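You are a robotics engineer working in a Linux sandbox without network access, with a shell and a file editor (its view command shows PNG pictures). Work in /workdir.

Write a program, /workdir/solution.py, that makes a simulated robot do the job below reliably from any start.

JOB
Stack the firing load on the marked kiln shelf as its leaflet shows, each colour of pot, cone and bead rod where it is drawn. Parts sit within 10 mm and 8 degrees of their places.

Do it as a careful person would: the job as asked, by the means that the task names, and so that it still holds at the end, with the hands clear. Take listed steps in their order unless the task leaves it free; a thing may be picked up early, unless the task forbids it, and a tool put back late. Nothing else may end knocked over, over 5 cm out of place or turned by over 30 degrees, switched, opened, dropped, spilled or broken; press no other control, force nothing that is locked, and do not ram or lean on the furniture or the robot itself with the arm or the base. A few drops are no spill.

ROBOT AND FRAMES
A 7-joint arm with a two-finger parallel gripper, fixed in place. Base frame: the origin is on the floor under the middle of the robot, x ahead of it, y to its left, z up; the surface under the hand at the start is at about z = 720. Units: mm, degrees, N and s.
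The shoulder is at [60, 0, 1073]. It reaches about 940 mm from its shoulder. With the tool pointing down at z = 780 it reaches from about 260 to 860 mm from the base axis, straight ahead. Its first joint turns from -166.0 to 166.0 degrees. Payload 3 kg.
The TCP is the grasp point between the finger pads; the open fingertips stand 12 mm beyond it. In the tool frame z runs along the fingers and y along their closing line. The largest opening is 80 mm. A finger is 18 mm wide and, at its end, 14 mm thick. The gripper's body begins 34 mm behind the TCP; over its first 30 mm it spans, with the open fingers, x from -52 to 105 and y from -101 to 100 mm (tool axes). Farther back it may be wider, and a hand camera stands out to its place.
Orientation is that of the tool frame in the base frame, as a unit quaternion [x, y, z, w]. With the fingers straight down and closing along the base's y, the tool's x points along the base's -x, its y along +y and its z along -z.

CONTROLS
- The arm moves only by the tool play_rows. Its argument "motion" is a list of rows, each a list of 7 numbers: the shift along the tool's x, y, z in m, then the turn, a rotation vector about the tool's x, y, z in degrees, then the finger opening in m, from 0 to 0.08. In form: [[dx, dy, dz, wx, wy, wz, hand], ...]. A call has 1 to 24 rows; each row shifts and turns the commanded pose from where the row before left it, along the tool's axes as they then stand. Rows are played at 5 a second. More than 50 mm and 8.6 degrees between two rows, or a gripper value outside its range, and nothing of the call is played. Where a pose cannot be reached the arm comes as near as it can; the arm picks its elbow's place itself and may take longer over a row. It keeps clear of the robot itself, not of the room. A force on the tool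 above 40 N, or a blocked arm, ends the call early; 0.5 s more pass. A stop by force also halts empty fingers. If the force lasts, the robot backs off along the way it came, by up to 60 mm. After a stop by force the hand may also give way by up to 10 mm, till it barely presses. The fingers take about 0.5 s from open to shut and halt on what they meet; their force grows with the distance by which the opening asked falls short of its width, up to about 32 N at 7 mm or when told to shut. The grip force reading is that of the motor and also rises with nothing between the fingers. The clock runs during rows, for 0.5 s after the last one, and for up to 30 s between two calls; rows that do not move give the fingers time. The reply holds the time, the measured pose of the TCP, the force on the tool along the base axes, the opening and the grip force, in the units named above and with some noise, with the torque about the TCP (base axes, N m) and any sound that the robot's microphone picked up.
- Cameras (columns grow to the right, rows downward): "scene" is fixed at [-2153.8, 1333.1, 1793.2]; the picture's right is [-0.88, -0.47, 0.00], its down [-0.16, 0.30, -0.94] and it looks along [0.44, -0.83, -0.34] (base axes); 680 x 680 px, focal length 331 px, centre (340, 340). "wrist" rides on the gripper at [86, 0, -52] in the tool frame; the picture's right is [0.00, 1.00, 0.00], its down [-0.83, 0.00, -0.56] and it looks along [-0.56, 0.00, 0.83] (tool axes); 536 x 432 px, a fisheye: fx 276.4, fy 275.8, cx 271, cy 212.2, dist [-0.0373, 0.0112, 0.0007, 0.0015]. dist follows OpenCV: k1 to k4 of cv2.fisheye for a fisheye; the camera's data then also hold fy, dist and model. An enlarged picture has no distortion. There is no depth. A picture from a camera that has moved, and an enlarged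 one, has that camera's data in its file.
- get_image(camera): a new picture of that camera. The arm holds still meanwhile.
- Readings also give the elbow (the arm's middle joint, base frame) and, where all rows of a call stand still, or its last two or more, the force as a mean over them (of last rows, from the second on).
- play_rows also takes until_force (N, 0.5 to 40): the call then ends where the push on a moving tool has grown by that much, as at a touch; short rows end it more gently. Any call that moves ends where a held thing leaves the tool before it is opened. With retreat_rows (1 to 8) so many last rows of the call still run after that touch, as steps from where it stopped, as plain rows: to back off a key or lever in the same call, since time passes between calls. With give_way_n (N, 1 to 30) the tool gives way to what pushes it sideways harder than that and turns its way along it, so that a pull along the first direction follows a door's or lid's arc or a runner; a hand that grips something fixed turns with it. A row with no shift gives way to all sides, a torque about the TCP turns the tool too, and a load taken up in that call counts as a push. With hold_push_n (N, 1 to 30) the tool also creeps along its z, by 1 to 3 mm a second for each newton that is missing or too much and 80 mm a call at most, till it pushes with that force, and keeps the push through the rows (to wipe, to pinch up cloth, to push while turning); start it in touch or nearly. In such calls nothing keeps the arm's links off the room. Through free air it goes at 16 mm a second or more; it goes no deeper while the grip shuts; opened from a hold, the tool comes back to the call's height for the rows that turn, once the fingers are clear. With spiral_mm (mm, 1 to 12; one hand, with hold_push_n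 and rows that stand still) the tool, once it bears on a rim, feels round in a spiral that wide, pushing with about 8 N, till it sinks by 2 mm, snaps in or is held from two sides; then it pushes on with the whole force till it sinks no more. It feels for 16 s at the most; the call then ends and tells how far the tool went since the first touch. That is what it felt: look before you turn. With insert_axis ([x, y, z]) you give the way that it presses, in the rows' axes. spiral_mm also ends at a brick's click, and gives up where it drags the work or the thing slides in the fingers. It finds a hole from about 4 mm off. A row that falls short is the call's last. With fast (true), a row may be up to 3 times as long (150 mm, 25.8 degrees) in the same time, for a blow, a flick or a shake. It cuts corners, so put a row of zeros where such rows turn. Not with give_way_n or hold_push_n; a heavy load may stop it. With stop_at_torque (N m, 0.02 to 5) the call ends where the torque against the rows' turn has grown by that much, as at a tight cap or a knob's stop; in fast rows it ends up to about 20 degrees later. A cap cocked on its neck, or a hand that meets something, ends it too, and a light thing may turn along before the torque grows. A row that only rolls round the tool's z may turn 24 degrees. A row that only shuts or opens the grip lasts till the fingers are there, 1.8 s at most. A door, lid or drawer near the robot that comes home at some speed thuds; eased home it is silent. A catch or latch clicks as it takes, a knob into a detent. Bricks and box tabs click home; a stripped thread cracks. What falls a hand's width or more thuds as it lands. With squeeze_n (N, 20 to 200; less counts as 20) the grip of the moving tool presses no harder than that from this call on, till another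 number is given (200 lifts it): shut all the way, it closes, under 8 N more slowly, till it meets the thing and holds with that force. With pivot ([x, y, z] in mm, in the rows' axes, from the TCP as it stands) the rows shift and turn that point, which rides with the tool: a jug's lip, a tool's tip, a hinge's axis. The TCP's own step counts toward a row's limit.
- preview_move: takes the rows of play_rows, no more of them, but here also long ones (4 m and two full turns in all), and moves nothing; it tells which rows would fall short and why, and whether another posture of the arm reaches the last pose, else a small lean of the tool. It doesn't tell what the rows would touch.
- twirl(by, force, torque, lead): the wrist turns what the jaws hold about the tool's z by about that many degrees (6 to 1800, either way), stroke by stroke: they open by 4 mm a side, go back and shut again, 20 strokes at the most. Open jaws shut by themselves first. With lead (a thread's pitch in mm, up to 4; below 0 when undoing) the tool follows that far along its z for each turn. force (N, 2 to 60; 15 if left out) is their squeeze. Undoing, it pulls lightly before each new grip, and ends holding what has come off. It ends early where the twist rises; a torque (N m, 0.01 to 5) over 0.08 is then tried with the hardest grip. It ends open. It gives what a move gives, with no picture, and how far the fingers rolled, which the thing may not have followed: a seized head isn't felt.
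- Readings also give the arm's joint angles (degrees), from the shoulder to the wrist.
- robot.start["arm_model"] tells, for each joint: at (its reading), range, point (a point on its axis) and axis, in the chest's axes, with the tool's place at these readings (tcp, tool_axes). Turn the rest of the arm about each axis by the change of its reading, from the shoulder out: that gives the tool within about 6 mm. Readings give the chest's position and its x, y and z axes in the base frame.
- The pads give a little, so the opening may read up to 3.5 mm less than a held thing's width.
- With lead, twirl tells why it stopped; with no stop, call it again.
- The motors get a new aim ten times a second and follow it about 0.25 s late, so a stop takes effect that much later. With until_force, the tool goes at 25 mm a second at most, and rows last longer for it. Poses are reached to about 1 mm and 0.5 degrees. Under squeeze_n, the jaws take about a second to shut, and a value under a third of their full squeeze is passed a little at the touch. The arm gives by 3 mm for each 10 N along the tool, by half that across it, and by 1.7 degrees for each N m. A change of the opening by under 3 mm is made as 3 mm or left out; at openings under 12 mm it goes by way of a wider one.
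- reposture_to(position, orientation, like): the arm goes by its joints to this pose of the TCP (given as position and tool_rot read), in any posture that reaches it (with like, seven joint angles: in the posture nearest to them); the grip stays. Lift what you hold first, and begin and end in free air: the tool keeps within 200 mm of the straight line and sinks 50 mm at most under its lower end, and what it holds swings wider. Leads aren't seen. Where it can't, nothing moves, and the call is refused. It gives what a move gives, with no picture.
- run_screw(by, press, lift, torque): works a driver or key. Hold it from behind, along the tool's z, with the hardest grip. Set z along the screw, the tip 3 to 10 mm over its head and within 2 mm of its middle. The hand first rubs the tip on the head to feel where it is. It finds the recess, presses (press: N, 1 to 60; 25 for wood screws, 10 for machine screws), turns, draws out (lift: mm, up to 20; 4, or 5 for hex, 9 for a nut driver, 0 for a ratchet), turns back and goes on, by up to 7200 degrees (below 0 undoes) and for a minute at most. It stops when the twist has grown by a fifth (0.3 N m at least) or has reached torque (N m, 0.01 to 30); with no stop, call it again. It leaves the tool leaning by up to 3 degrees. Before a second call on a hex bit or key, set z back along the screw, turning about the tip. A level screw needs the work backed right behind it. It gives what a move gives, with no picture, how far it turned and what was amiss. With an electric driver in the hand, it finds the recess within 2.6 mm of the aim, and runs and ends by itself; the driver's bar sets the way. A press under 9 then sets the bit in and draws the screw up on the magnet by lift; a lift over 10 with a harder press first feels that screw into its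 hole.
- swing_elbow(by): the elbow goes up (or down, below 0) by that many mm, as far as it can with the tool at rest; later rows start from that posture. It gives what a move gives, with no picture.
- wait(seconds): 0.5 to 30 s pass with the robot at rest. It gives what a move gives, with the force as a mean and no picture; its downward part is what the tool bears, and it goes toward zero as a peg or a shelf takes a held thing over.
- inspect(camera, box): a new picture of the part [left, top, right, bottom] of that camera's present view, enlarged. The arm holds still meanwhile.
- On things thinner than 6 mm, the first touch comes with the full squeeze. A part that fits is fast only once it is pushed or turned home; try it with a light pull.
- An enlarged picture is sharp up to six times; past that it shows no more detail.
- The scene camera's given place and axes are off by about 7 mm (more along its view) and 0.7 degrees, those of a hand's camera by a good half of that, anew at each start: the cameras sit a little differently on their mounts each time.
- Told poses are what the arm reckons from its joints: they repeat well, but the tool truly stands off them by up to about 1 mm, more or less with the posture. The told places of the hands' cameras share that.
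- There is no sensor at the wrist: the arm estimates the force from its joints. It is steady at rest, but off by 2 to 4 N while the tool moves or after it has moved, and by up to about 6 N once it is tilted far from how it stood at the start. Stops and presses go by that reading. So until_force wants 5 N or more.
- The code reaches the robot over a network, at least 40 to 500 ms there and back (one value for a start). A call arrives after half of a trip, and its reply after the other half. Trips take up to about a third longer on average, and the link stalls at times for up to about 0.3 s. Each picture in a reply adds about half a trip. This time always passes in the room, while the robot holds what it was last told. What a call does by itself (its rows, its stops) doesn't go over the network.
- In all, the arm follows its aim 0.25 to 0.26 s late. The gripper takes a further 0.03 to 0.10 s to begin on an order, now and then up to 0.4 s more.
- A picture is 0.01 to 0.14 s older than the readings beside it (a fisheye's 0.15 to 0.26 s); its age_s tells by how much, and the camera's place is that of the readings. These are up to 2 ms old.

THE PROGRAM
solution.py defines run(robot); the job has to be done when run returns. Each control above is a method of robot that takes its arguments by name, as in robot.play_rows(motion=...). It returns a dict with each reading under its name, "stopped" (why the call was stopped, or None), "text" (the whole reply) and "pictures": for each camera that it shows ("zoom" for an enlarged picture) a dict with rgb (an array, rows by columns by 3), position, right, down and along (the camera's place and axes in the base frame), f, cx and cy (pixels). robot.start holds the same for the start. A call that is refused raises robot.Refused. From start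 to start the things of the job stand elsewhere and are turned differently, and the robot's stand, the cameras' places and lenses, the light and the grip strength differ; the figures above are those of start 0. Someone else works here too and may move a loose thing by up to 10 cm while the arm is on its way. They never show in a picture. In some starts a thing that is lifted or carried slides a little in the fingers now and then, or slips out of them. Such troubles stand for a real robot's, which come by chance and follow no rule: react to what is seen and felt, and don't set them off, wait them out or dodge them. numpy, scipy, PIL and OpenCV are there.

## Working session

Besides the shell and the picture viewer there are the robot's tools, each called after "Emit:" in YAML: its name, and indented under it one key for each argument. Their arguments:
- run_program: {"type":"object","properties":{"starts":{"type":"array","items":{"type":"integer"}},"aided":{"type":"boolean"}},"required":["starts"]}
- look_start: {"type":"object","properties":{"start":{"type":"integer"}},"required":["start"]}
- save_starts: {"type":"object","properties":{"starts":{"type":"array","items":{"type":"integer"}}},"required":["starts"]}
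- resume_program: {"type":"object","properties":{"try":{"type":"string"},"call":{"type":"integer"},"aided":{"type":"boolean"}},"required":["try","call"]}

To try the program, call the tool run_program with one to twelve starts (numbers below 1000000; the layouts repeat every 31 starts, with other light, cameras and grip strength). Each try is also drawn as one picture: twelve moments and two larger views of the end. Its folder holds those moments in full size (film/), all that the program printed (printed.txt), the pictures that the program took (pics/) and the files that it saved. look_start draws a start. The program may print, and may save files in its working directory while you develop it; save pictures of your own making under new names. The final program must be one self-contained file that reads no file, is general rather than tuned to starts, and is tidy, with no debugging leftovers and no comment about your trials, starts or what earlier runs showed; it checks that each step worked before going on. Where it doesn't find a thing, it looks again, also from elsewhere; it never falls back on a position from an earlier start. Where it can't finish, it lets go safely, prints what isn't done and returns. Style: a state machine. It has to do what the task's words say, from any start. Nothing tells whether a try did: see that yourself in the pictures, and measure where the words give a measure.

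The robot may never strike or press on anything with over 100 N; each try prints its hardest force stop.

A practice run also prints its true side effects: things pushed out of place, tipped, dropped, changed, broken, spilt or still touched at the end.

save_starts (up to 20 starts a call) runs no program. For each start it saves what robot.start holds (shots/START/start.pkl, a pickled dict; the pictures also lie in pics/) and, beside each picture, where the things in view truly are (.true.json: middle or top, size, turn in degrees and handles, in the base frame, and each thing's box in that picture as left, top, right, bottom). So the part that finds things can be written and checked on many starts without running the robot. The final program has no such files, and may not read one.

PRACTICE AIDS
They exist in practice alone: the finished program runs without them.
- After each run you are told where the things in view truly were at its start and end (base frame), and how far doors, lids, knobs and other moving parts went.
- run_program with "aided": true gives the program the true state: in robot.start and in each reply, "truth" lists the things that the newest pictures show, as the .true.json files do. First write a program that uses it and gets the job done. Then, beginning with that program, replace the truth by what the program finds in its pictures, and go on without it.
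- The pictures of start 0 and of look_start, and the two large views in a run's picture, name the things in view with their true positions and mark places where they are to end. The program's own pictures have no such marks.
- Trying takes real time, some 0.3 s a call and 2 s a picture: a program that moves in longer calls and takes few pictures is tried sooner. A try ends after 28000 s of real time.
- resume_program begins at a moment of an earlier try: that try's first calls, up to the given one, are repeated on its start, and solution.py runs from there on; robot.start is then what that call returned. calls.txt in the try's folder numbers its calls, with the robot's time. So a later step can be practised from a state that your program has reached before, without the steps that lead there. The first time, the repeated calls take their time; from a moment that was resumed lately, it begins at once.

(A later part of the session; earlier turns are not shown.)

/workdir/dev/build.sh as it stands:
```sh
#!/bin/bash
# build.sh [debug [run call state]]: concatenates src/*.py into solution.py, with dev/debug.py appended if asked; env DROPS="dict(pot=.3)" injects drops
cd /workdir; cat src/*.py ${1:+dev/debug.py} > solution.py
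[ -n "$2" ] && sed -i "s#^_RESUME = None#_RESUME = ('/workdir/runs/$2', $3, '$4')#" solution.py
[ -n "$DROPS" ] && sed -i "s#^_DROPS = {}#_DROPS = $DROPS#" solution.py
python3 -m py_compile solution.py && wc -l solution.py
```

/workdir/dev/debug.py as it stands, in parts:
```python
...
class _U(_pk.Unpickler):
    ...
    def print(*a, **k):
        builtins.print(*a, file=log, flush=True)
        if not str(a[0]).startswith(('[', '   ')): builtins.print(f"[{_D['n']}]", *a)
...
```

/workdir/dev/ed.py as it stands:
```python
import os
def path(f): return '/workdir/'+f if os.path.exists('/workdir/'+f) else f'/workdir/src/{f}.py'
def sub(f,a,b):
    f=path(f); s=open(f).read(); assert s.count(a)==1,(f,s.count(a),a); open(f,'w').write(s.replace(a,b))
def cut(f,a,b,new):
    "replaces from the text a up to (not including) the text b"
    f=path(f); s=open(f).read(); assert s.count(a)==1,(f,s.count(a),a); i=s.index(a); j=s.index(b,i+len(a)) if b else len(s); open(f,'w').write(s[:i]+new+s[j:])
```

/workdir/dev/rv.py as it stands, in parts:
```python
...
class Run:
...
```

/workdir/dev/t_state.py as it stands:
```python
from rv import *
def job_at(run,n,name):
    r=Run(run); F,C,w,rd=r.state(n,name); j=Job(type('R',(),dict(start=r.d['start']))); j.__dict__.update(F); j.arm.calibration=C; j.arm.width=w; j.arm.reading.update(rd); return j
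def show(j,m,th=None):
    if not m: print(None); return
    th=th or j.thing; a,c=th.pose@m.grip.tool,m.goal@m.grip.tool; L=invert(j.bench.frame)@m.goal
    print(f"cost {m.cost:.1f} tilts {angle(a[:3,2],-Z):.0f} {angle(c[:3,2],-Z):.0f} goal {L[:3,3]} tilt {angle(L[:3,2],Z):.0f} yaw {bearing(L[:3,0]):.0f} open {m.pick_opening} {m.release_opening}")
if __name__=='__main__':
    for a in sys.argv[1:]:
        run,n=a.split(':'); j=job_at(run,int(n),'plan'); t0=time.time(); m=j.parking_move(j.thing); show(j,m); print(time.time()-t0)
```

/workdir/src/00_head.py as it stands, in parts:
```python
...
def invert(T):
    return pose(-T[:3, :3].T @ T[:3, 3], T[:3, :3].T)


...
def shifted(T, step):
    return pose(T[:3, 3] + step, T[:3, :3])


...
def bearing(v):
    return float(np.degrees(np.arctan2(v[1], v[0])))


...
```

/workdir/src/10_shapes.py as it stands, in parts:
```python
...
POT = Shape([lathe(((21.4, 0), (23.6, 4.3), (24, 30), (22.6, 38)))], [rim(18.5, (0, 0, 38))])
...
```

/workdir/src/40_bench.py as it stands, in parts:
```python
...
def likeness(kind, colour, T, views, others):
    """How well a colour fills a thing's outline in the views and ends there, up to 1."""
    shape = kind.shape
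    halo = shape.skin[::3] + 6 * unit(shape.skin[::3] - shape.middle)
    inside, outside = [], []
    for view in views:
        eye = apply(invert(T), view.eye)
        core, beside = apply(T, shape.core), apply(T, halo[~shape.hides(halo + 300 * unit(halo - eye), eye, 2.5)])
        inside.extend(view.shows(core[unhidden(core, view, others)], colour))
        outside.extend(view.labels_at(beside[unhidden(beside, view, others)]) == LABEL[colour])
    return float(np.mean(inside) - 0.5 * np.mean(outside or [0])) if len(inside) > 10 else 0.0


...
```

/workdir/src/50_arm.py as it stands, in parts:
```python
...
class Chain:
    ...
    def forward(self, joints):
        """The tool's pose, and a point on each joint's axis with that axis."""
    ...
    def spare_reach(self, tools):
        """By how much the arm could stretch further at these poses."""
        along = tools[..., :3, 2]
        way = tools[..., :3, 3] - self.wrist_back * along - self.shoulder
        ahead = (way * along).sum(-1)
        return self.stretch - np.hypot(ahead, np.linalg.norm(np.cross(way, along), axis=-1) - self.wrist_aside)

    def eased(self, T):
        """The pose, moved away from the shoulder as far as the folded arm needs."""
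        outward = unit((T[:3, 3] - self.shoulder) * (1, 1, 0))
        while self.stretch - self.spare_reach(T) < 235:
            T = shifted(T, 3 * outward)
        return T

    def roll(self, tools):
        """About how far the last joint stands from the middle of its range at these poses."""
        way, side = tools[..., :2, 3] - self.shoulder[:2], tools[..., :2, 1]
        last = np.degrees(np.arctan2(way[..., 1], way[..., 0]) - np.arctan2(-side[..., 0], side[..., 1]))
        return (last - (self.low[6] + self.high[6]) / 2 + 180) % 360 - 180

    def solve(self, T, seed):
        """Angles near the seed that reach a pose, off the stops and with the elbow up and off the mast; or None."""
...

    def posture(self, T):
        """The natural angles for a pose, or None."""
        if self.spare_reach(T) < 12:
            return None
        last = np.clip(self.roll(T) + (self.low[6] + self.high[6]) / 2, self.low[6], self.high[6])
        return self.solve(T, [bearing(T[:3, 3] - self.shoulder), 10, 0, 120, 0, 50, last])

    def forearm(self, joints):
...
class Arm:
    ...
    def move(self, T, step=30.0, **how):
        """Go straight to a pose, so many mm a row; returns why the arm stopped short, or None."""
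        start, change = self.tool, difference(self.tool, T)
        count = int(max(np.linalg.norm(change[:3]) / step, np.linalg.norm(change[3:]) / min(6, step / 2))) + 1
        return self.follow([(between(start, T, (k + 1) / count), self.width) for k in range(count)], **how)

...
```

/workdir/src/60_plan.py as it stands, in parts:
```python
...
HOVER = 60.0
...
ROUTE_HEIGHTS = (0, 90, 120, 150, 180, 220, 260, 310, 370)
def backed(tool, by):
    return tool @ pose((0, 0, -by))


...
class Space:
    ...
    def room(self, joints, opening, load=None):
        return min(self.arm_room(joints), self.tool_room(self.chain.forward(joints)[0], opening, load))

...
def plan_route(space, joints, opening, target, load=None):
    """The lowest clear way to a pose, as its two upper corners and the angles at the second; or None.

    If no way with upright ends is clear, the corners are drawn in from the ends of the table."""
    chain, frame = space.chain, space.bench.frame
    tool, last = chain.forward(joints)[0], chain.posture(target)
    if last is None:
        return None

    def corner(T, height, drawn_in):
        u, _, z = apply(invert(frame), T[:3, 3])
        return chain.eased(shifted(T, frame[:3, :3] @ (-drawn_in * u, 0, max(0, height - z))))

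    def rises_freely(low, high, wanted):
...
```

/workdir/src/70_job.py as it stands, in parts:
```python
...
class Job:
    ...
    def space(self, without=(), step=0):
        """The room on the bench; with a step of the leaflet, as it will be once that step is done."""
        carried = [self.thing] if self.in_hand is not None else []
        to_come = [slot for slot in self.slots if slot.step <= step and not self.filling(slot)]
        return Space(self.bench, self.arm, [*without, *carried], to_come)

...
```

```bash
cd /workdir/dev && export OMP_NUM_THREADS=1 && cat rv.py | head -50; grep -H " shelf " ../runs/01[578]*/log.txt ../runs/022*/log.txt | grep "#" | grep "m0.5\|m0.6[0-5]" | cut -c1-150; cat > t_r19.py <<'EOF'
from t_state import *
r=Run('022_start19'); ks=[k for k in r.d['states'] if 235<k[0]<250]; print(ks)
j=job_at('022_start19',246,'carry'); arm=j.arm; c=arm.chain
target=c.eased(shifted(j.move.goal@invert(j.in_hand),40*Z)); sp=j.space(); load=(POT,j.in_hand)
print(arm.joints, c.posture(target), plan_route(sp,arm.joints,arm.opening,target,load))
tool=c.forward(arm.joints)[0]
for h in ROUTE_HEIGHTS:
    up=shifted(tool,Z*max(0,h+739-tool[2,3])); over=shifted(target,Z*max(0,h+739-target[2,3]))
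    a,b=c.solve(up,arm.joints),c.solve(over,c.posture(target))
    print(h,a,b, None if a is None or b is None else np.round([sp.room(a+s*(b-a),arm.opening,load) for s in np.linspace(0,1,8)]))
EOF
python3 t_r19.py
```

```text
# loads the fits and pictures of a run
from lib import *
import json
exec(open('/workdir/dev/debug.py').read().split('_call0 =')[0])
np.set_printoptions(precision=2,suppress=True,linewidth=170)
class Run:
    def __init__(s,name):
        s.dir=glob.glob(f'/workdir/runs/{name}*')[0]; s.d=pickle.load(open(s.dir+'/dbg.pkl','rb')); s.C=Calibration(); s.C.mounting,s.C.white=s.d['mounting'],s.d['white']; s.frame=s.d['frame']
        s.js={f[:-5]:json.load(open(f)) for f in sorted(glob.glob(s.dir+'/pics/*_[zw]*.json')) if 'true' not in f}
        s.fits=[_loads(f) if isinstance(f,bytes) else dict(n=f[0],kind=KINDS[f[1]],colour=f[2],merit=f[3],T=f[4],views=f[5],others=[],starts=[f[4]],how={},truth=None) for f in s.d['fits']]
    def pic(s,k): return dict(s.js[k],rgb=cv2.imread(k+'.png')[...,::-1].copy())
    def view(s,told,tool,opening,n):
        ks=[k for k,j in s.js.items() if np.abs(np.array(j['position'])-told[:3,3]).max()<.06 and np.abs(np.array(j['along'])-told[:3,2]).max()<2e-3]
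        k=min(ks,key=lambda k:abs(int(os.path.basename(k).split('_')[0])-n))
        return View(s.pic(k),tool,opening,s.C)
    def views(s,f): return [s.view(*v,f['n']) for v in f['views']]
    def at(s,n,name=None): return [f for f in s.fits if f['n']==n and (name is None or f['kind'].name==name)]
    def state(s,n,name): return _loads(s.d['states'][n,name])
if __name__=='__main__':
    r=Run(sys.argv[1]); ims=[]; L=[]
    for a in sys.argv[2:]:
        n,_,i=a.partition(':'); f=r.at(int(n))[int(i or -1)]
        for v in r.views(f):
            ims.append(draw(v,f['kind'].shape,f['T'],f['others'])); L.append(f"{n} m{f['merit']:.2f} l{likeness(f['kind'],f['colour'],f['T'],[v],f['others']):.2f}")
            if os.environ.get('LAB'): ims.append(PAL[v.labels]); L.append('')
    sheet(ims,'/workdir/dev/v.png',min(len(ims),int(os.environ.get('COLS',4))),int(os.environ.get('SIZE',400)),L)
../runs/015_start12/log.txt:     #590 shelf 1s3v m0.65 [ 1.5  0.1 70.1] t0.2 y0.2 err [ 0.9  0.  -0.2] true 0 -90.0
../runs/015_start13/log.txt:     #393 shelf 1s2v m0.64 [ 0.  -7.  74.6] t4.3 y-0.1 err [-7.3 -5.8  4.3] true 0 -45.0
../runs/015_start13/log.txt:     #393 shelf 1s2v m0.64 [ 0.  -7.  74.7] t4.2 y-0.1 err [-7.3 -5.8  4.4] true 0 -45.0
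../runs/015_start14/log.txt:     #391 shelf 1s2v m0.57 [-3.1 -1.3 69.9] t0.5 y-0.4 err [-1.4  0.6  0.8] true 0 -45.0
../runs/015_start15/log.txt:     #369 shelf 1s2v m0.56 [-1.3 -4.8 71.9] t2.6 y0.1 err [-1.7 -2.4  1.9] true 0 -44.0
../runs/015_start15/log.txt:     #607 shelf 1s3v m0.62 [-1.9 -0.8 70.2] t0.1 y0.6 err [0.9 1.  0.2] true 0 -44.0
../runs/015_start38/log.txt:     #588 shelf 1s3v m0.64 [-1.5 -0.1 70. ] t0.3 y0.9 err [ 0.5 -1.4  0.2] true 0 -44.0
../runs/015_start40/log.txt:     #359 shelf 1s2v m0.65 [ 4.3  2.2 68.4] t0.2 y0.6 err [ 0.6  1.7 -1.2] true 0 -44.0
../runs/015_start40/log.txt:     #603 shelf 1s3v m0.64 [ 4.4  1.1 69.9] t0.1 y0.5 err [-0.1 -0.2  0.3] true 0 -44.0
../runs/018_start93/log.txt:     #454 shelf 1s2v m0.65 [-1.9 -1.9 69.8] t0.1 y0.4 err [ 0.1 -0.9 -0.2] true 0 -90.0
../runs/022_start16/log.txt:     #418 shelf 1s2v m0.55 [-0.6 -1.6 69.9] t0.2 y0.4 err [-0.   0.7 -0.1] true 0 -45.0
[(237, 'plan'), (237, 'pick'), (246, 'carry'), (246, 'recover')]
[ -45.    63.2   11.6   70.2  -38.2   25.4 -164.4] None None
numpy/linalg/_linalg.py:2431: RuntimeWarning: invalid value encountered in det
  r = _umath_linalg.det(a, signature=signature)
Traceback (most recent call last):
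  File "/workdir/dev/t_r19.py", line 9, in <module>
    a,b=c.solve(up,arm.joints),c.solve(over,c.posture(target))
                               ~~~~~~~^^^^^^^^^^^^^^^^^^^^^^^^
  File "/workdir/src/50_arm.py", line 55, in solve
    error = difference(tool, T) * np.r_[[1 / 300] * 3, [np.pi / 180] * 3]
            ~~~~~~~~~~^^^^^^^^^
  File "/workdir/src/00_head.py", line 81, in difference
    return np.r_[B[:3, 3] - A[:3, 3], turn_vector(B[:3, :3] @ A[:3, :3].T)]
                                      ~~~~~~~~~~~^^^^^^^^^^^^^^^^^^^^^^^^^
  File "/workdir/src/00_head.py", line 47, in turn_vector
    return Rotation.from_matrix(R[:3, :3]).as_rotvec(degrees=True)
           ~~~~~~~~~~~~~~~~~~~~^^^^^^^^^^^
  File "scipy/spatial/transform/_rotation.pyx", line 1159, in scipy.spatial.transform._rotation.Rotation.from_matrix
numpy.linalg.LinAlgError: SVD did not converge
```

```bash
cd /workdir/dev && export OMP_NUM_THREADS=1 && cat > t_r19.py <<'EOF'
from t_state import *
j=job_at('022_start19',246,'carry'); arm=j.arm; c=arm.chain
E=j.move.goal@invert(j.in_hand); target=c.eased(shifted(E,40*Z)); print(target, c.roll(target), c.spare_reach(target))
q=c.posture(c.eased(backed(E,HOVER))); print(q)
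for P in [c.eased(shifted(backed(E,HOVER),80*Z)),c.eased(backed(E,HOVER)),backed(E,22),target,E]:
    q=c.solve(P,q); print(q, c.forward(q)[1][3])
b=bearing(target[:3,3]-c.shoulder); last=c.roll(target)-45
for q3 in (0,-30,30):
  for q5 in (0,-50,50): print(q3,q5,c.solve(target,[b,10,q3,120,q5,50,last]))
EOF
python3 t_r19.py; python3 rv.py 022_start16 418
```

```text
[[   0.5    -0.71    0.5   542.81]
 [  -0.5    -0.71   -0.5  -139.62]
 [   0.71    0.     -0.71  815.31]
 [   0.      0.      0.      1.  ]] -106.09612727429587 377.31047526036684
[  -0.15   16.15  -10.37  143.87 -128.47   28.09  -19.77]
[  -8.97    1.88   -4.04  148.66 -114.95   24.32  -39.  ] [ 150.59  -20.17 1386.25]
[ -10.76   15.76   -0.11  144.37 -127.99   30.22  -22.23] [ 222.3   -31.01 1354.83]
[ -14.28   22.56    1.52  138.85 -131.82   30.97  -20.22] [ 251.86  -46.59 1333.28]
[ -16.29   19.81    1.72  138.   -129.37   28.14  -24.97] [ 237.96  -49.44 1342.47]
[ -16.8    26.37    2.94  135.6  -133.58   31.52  -19.87] [ 266.28  -57.86 1319.63]
0 0 None
0 -50 [ -15.11   19.81    0.57  137.93 -129.44   27.86  -24.62]
0 50 None
-30 0 None
-30 -50 [ -12.37   19.86   -2.09  137.77 -129.6    27.2   -23.81]
-30 50 None
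30 0 [ -16.56   19.81    1.98  138.02 -129.36   28.2   -25.05]
30 -50 [ -20.06   19.83    5.39  138.23 -129.18   29.05  -26.06]
30 50 None
```

View /workdir/dev/v.png

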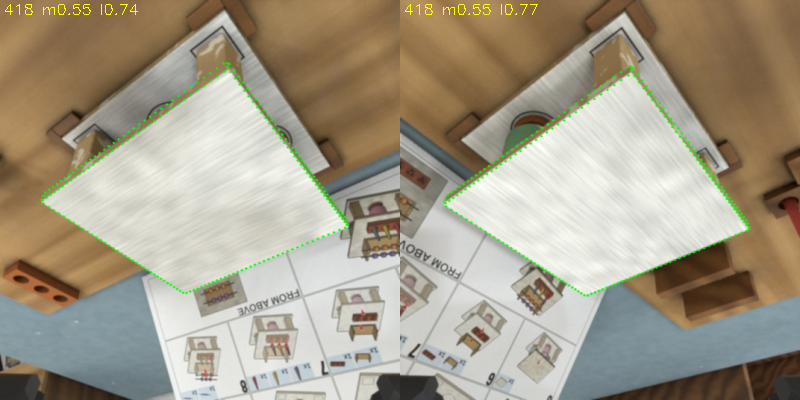

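```bash
cd /workdir && cat > /tmp/e.py <<'EOF'
import sys; sys.path.insert(0,'dev')
from ed import *
sub('50_arm', '''    def posture(self, T):
        """The natural angles for a pose, or None."""
        if self.spare_reach(T) < 12:
            return None
        last = np.clip(self.roll(T) + (self.low[6] + self.high[6]) / 2, self.low[6], self.high[6])
        return self.solve(T, [bearing(T[:3, 3] - self.shoulder), 10, 0, 120, 0, 50, last])
''', '''    def posture(self, T, twists=(0,)):
        """The natural angles for a pose, sought from these twists of the forearm; or None."""
        if self.spare_reach(T) < 12:
            return None
        last = np.clip(self.roll(T) + (self.low[6] + self.high[6]) / 2, self.low[6], self.high[6])
        found = (self.solve(T, [bearing(T[:3, 3] - self.shoulder), 10, 0, 120, twist, 50, last]) for twist in twists)
        return next((joints for joints in found if joints is not None), None)
''')
sub('60_plan', "chain.forward(joints)[0], chain.posture(target)", "chain.forward(joints)[0], chain.posture(target, (0, -50, 50))")
sub('40_bench', '''    """How well a colour fills a thing's outline in the views and ends there, up to 1."""
    shape = kind.shape
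''', '''    """How well a colour fills a thing's outline in the views and ends there, up to 1.

    White is common round about, so there it counts for less that it goes on."""
    shape, strictness = kind.shape, 0.2 if colour == "white" else 0.5
''')
sub('40_bench', "np.mean(inside) - 0.5 * np.mean(outside or [0])", "np.mean(inside) - strictness * np.mean(outside or [0])")
EOF
python3 /tmp/e.py; cd dev; export OMP_NUM_THREADS=1; cat > t_r19.py <<'EOF'
from t_state import *
j=job_at('022_start19',246,'carry'); arm=j.arm; c=arm.chain
target=c.eased(shifted(j.move.goal@invert(j.in_hand),40*Z)); sp=j.space(); load=(POT,j.in_hand)
print(arm.joints, plan_route(sp,arm.joints,arm.opening,target,load))
EOF
python3 t_r19.py; cat t_det.py | head -40; cat t_sur.py
```

```text
[ -45.    63.2   11.6   70.2  -38.2   25.4 -164.4] (array([[   0.84,   -0.47,    0.26,  716.89],
       [  -0.36,   -0.86,   -0.36, -485.76],
       [   0.39,    0.21,   -0.9 ,  887.9 ],
       [   0.  ,    0.  ,    0.  ,    1.  ]]), array([[   0.5 ,   -0.71,    0.5 ,  542.81],
       [  -0.5 ,   -0.71,   -0.5 , -139.62],
       [   0.71,    0.  ,   -0.71,  887.9 ],
       [   0.  ,    0.  ,    0.  ,    1.  ]]), array([ -16.03,    8.24,   -0.23,  141.72, -118.21,   22.69,  -38.58]))
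from lib import *
WANT=[('shelf','white',1),('rack','tan',1),('holder','clay',1),('pot','green',1),('pot','blue',1),('pot','pink',1),('post','tan',3),('stilt','clay',3),('cone','red',1),('cone','yellow',1),('cone','grey',1),('rod','purple',1),('rod','orange',1)]
for i in map(int,sys.argv[1:]):
    d=load(i); b=Bench(d['S']); sv=[l['view'] for l in d['log'] if l['tag']=='survey']; t0=time.time(); o=[]
    for k,c,n in WANT:
        K=KINDS[k]; n0=len(b.things); f=detect(b,sv,K,c,n,range(K.usual))
        if c=='grey' or len(b.things)-n0<n: o.append(f'{c} {k} {sorted([round(m,2) for m,_ in f],reverse=True)}')
    for th in b.things:
        k=th.kind.name; ts=[t for t in d['truth'] if t['name'].endswith(k) and 'marked' not in t['name']]
        t=min(ts,key=lambda t:np.linalg.norm(th.middle-t['centre']),default=None)
        if not t or not t['views'] or np.linalg.norm(th.middle-t['centre'])>30: continue
        m,th.pose=measure(b,th,t['views'])
        e=np.linalg.norm(th.middle-t['centre']); tl=angle(th.pose[:3,2],Z); tl=min(tl,180-tl)
        per={'stilt':90,'post':90,'shelf':90,'cone':120,'pot':1e-3}.get(k,180); ey=(bearing(th.pose[:3,0])-t['yaw']+per/2)%per-per/2
        bad=e>(4 if k=='cone' else 2.5) or (abs(tl-t['tilt'])>2.5 and k!='rod') or (abs(ey)>3 and t['tilt']<5)
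        o.append(f"{k[:4]}{m:.2f}"+(f'[{e:.1f},{tl:.0f}/{t["tilt"]},{ey:.0f}]' if bad else ''))
    print(i,round(time.time()-t0),' '.join(o).replace(', ',','),flush=True)
# t_sur.py RUN STATE_CALL STATE FIRST LAST: replays a survey on the recorded wide pictures
from t_state import *
run,n,name,a,b=sys.argv[1:6]
r=Run(run); j=job_at(run,int(n),name)
if j.in_hand is not None: j.bench.things.remove(j.thing); j.in_hand=None
ks=[k for k in r.js if k.endswith('wrist') and int(a)<int(os.path.basename(k).split('_')[0])<=int(b)]
views=[]
for k in ks:
    v=View(r.pic(k),np.eye(4),80,r.C); v.tool=v.told@invert(j.arm.camera_in_tool); views.append(v)
print(len(views),[os.path.basename(k)[:4] for k in ks])
j.sweep=lambda:views; t0=time.time(); j.survey(); F=invert(j.bench.frame)
print(round(time.time()-t0),'s',len(j.bench.things),[f"{t.title}{apply(F,t.middle).round()}t{angle(t.pose[:3,2],Z):.0f}" for t in j.bench.things if not any(j.filling(s) is t for s in j.slots)])
```

```bash
cd /workdir && for f in runs/*/log.txt; do awk -v f=$f '/locate/{cur=$0} /^DROP/{d=1} /left the tool|slipped out/&&/^(pick|carry|set_down|lay_shelf|lift_shelf)/{ if(!d) print f, cur, "::", substr($0,1,60); d=0}' $f; done; echo; for f in runs/*/log.txt; do awk -v f=$f '/locate/{cur=$0} /down dz/&&!/slid \[0. 0. 0. 0. 0. 0.\]/&&cur!~/cone/{print f, cur, $0} /\] replan/{print f,cur,$0} /shelf slide/&&!/-4.6 -0.  -0./{print f,$0}' $f; done | cut -c1-200 | head -30; ls runs | grep -c "^01[4-9]\|^02"
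```

```text
runs/016_start13/log.txt [501 823s] locate tan rack (back) :: pick: the arm stopped: stopped in row 1: the held thing left
runs/017_start73/log.txt [295 448s] locate tan post (right) :: pick: the arm stopped: stopped in row 3: the held thing left
runs/017_start97/log.txt [401 695s] locate tan rack (back) :: pick: the arm stopped: stopped in row 3: the held thing left
runs/018_start133/log.txt [244 417s] locate blue pot (left) :: carry: the arm stopped: stopped in row 2: the held thing lef
runs/022_start16/log.txt [468 662s] locate clay holder (front) :: pick: the arm stopped: stopped in row 3: the held thing left

runs/011_start1/log.txt [49 63s/53] locate PARK holder      down dz 0.7 slid [ 0.2  0.4 -0.3  0.1  0.  -0.1]
runs/011_start1/log.txt [80 118s/94] locate clay stilt (left)      down dz 0.9 slid [-0.7 -0.5 -0.  -0.2  1.2  0.1]
runs/011_start1/log.txt [108 158s/123] locate clay stilt (right)      down dz 0.6 slid [-0.1  0.2 -0.5 -0.1  1.2  0.4]
runs/011_start1/log.txt [138 197s/156] locate clay stilt (front)      down dz 1.2 slid [-1.  -0.3 -0.1  0.   1.6 -0.3]
runs/011_start1/log.txt [168 236s/188] locate blue pot (left)      down dz 1.4 slid [ 0.5 -0.4 -0.4 -0.1  4.4 -0.1]
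runs/011_start1/log.txt [198 278s/222] locate green pot (right)      down dz 1.6 slid [ 0.1 -0.1  0.2 -0.4  3.   0.1]
runs/011_start1/log.txt [226 315s/253] locate pink pot (front)      down dz 2.9 slid [ 0.2 -0.1 -1.6  0.1 -1.5 -0.1]
runs/011_start1/log.txt [256 354s/287] locate tan post (back)      down dz 1.3 slid [ 2.1  0.4 -0.9 -0.   1.7 -0.2]
runs/011_start1/log.txt [286 393s/322] locate tan post (right)      down dz 1.5 slid [ 1.3  0.5 -1.8 -0.   1.4 -0.1]
runs/011_start1/log.txt [316 433s/360] locate tan post (left)      down dz 1.2 slid [ 2.1  0.3 -1.1 -0.9  1.7 -0.3]
runs/013_start4/log.txt      shelf slide [-7.1 -0.6  0. ] -0.5
runs/014_start0/log.txt      shelf slide [-5.7 -2.2  0. ] -0.1
runs/014_start2/log.txt      shelf slide [-2.  -0.4  0. ] -0.1
runs/014_start5/log.txt      shelf slide [-5.4  0.3  0. ] -0.2
runs/014_start6/log.txt      shelf slide [-3.1  4.4  0. ] 0.5
runs/014_start7/log.txt      shelf slide [-4.8 -1.2  0. ] -0.2
runs/014_start8/log.txt      shelf slide [-4.8  6.7  0. ] 0.9
runs/014_start8/log.txt      shelf slide [-1.1  1.9  0. ] -0.8
runs/014_start9/log.txt      shelf slide [-6.6 -1.9  0. ] -0.5
runs/015_start13/log.txt [105 174s] locate clay stilt (front)      down dz 1.4 slid [-2.1  0.9  5.4  0.1  1.6 -1.6] o 37.9
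runs/015_start13/log.txt [313 488s] locate tan post (left)      down dz 1.0 slid [ 0.6  0.6 -2.7  0.1 -0.8  0.7] o 25.1
runs/016_start31/log.txt [265 411s] locate blue pot (left) [286 440s] replan 
runs/016_start31/log.txt [265 411s] locate blue pot (left)      down dz 1.4 slid [ 0. -0. -0.  0.  0.  0.] o 43.6
runs/016_start31/log.txt [620 932s] locate clay holder (front)      down dz 0.8 slid [-1.5  0.9  2.8 -0.   0.4 -0. ] o 33.5
runs/016_start32/log.txt [261 408s] locate blue pot (left)      down dz 2.0 slid [ 2.7 -1.6 -1.7 -0.2  0.4 -0.8] o 43.7
runs/016_start35/log.txt [125 215s] locate clay stilt (front)      down dz 0.8 slid [ 0.4 -1.   2.2 -0.2  0.2 -2.4] o 38.2
runs/016_start43/log.txt [261 356s] locate tan post (right) [282 386s] replan 
runs/016_start43/log.txt [261 356s] locate tan post (right)      down dz 0.7 slid [ 0.  0. -0.  0.  0.  0.] o 24.3
runs/017_start73/log.txt [362 554s] locate tan post (left) [389 593s] replan 
runs/017_start73/log.txt [362 554s] locate tan post (left)      down dz 0.7 slid [-0. -0. -0.  0.  0.  0.] o 24.6
72
```

```bash
cd /workdir && python3 - <<'EOF'
import re
L=[l.split() for l in open('runs/019_start16/calls.txt') if l[0].isdigit()]
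g=[int(l[0]) for l in L if l[-1]=='get_image']; print(g)
EOF
head -3 runs/019_start16/calls.txt; ls runs/019_start16/pics | sed -n 1,400p | grep png | tr '\n' ' ' | cut -c1-2500
```

```text
[4, 34, 37, 40, 43, 46, 49, 448, 451, 454, 457, 460, 463, 487, 490, 493, 496, 499, 502, 548, 551, 554, 557, 560, 563]
1 1.2 s play_rows
2 4.0 s reposture_to
3 5.0 s wait
000_scene.png 000_wrist.png 005_wrist.png 008_zoom.png 012_zoom.png 015_zoom.png 019_zoom.png 023_zoom.png 027_zoom.png 030_zoom.png 033_zoom.png 035_zoom.png 037_zoom.png 041_wrist.png 044_wrist.png 048_wrist.png 051_wrist.png 055_wrist.png 058_wrist.png 062_zoom.png 066_zoom.png 069_zoom.png 083_zoom.png 095_zoom.png 099_zoom.png 102_zoom.png 106_zoom.png 119_zoom.png 130_zoom.png 134_zoom.png 137_zoom.png 140_zoom.png 153_zoom.png 164_zoom.png 167_zoom.png 171_zoom.png 174_zoom.png 187_zoom.png 198_zoom.png 202_zoom.png 205_zoom.png 208_zoom.png 220_zoom.png 231_zoom.png 234_zoom.png 238_zoom.png 241_zoom.png 251_zoom.png 261_zoom.png 264_zoom.png 268_zoom.png 271_zoom.png 283_zoom.png 294_zoom.png 297_zoom.png 300_zoom.png 303_zoom.png 315_zoom.png 326_zoom.png 329_zoom.png 332_zoom.png 335_zoom.png 347_zoom.png 357_zoom.png 360_zoom.png 364_zoom.png 367_zoom.png 378_zoom.png 388_zoom.png 391_zoom.png 394_zoom.png 398_zoom.png 409_zoom.png 412_zoom.png 423_zoom.png 426_zoom.png 429_zoom.png 432_zoom.png 435_zoom.png 439_zoom.png 443_zoom.png 454_zoom.png 464_zoom.png 467_zoom.png 471_zoom.png 474_zoom.png 477_zoom.png 495_wrist.png 498_wrist.png 501_wrist.png 504_wrist.png 507_wrist.png 510_wrist.png 513_zoom.png 516_zoom.png 520_zoom.png 535_wrist.png 538_wrist.png 541_wrist.png 544_wrist.png 548_wrist.png 551_wrist.png 554_zoom.png 557_zoom.png 560_zoom.png 571_zoom.png 574_zoom.png 584_zoom.png 587_zoom.png 590_zoom.png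 593_zoom.png 598_wrist.png 602_wrist.png 605_wrist.png 608_wrist.png 611_wrist.png 614_wrist.png 617_zoom.png 620_zoom.png 623_zoom.png 636_zoom.png 646_zoom.png 649_zoom.png 652_zoom.png 655_zoom.png 667_zoom.png 670_zoom.png 673_zoom.png 676_zoom.png 679_zoom.png 686_zoom.png 690_zoom.png 693_zoom.png 696_zoom.png 708_zoom.png 711_zoom.png 714_zoom.png 717_zoom.png 724_zoom.png 727_zoom.png 730_zoom.png 733_zoom.png 745_zoom.png 748_zoom.png 751_zoom.png 758_zoom.png 761_zoom.png 764_zoom.png 767_zoom.png 780_zoom.png 790_zoom.png 793_zoom.png 796_zoom.png 799_zoom.png 810_zoom.png 821_zoom.png 824_zoom.png 827_zoom.png 830_zoom.png 
```

```bash
cd /workdir && cat dev/tile.py | head -12; P=runs/019_start16/pics; python3 dev/tile.py dev/v.png 5 0 $P/474_zoom.png $P/477_zoom.png $P/513_zoom.png $P/516_zoom.png $P/520_zoom.png $P/554_zoom.png $P/560_zoom.png $P/587_zoom.png $P/593_zoom.png $P/617_zoom.png; python3 -c "
from PIL import Image; im=Image.open('dev/v.png'); print(im.size); im.thumbnail((1400,1400)); im.save('dev/v.png')"
```

```text
import sys,cv2,numpy as np
# tile.py out cols rot files...
out,cols,rot=sys.argv[1],int(sys.argv[2]),int(sys.argv[3])
ims=[]
for f in sys.argv[4:]:
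    im=cv2.imread(f)
    if rot: im=im[::-1,::-1]
    if max(im.shape)>536: im=cv2.resize(im,None,fx=536/max(im.shape),fy=536/max(im.shape),interpolation=cv2.INTER_AREA)
    o=np.zeros((536,536,3),np.uint8); o[:im.shape[0],:im.shape[1]]=im
    cv2.putText(o,f.split('/')[-1][:-4],(3,530),0,0.5,(0,255,255),1); ims.append(o)
while len(ims)%cols: ims.append(ims[0]*0)
cv2.imwrite(out,np.vstack([np.hstack(ims[i:i+cols]) for i in range(0,len(ims),cols)]))
(2680, 1072)
```

View /workdir/dev/v.png

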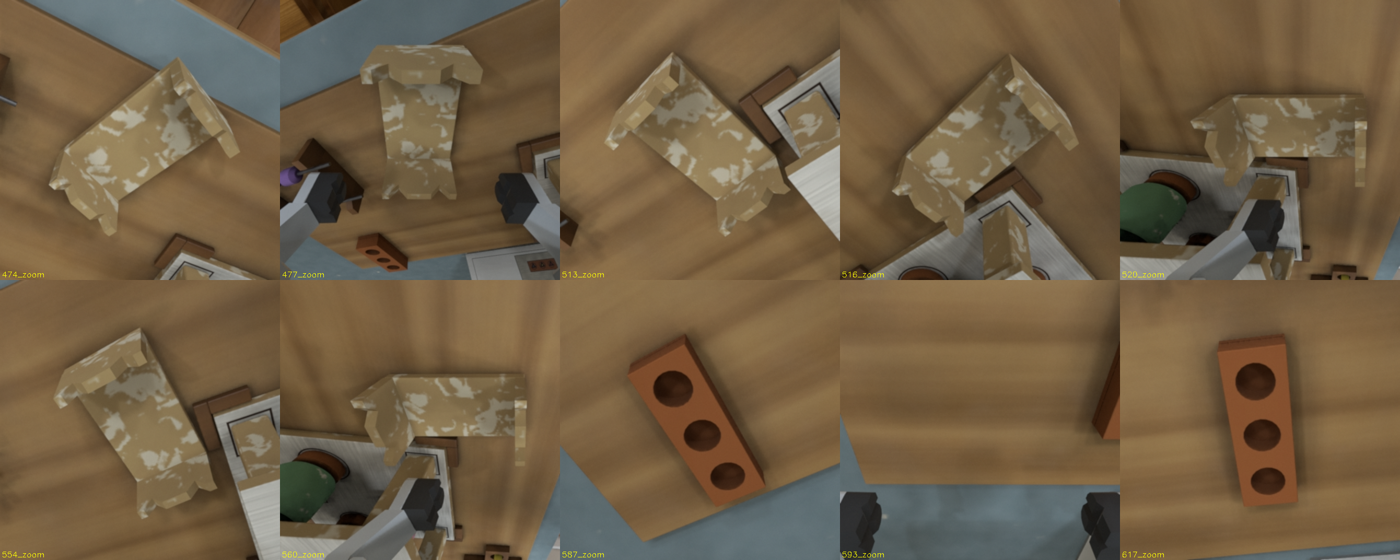

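```bash
cd /workdir && dev/build.sh debug
```

```text
2054 solution.py
```

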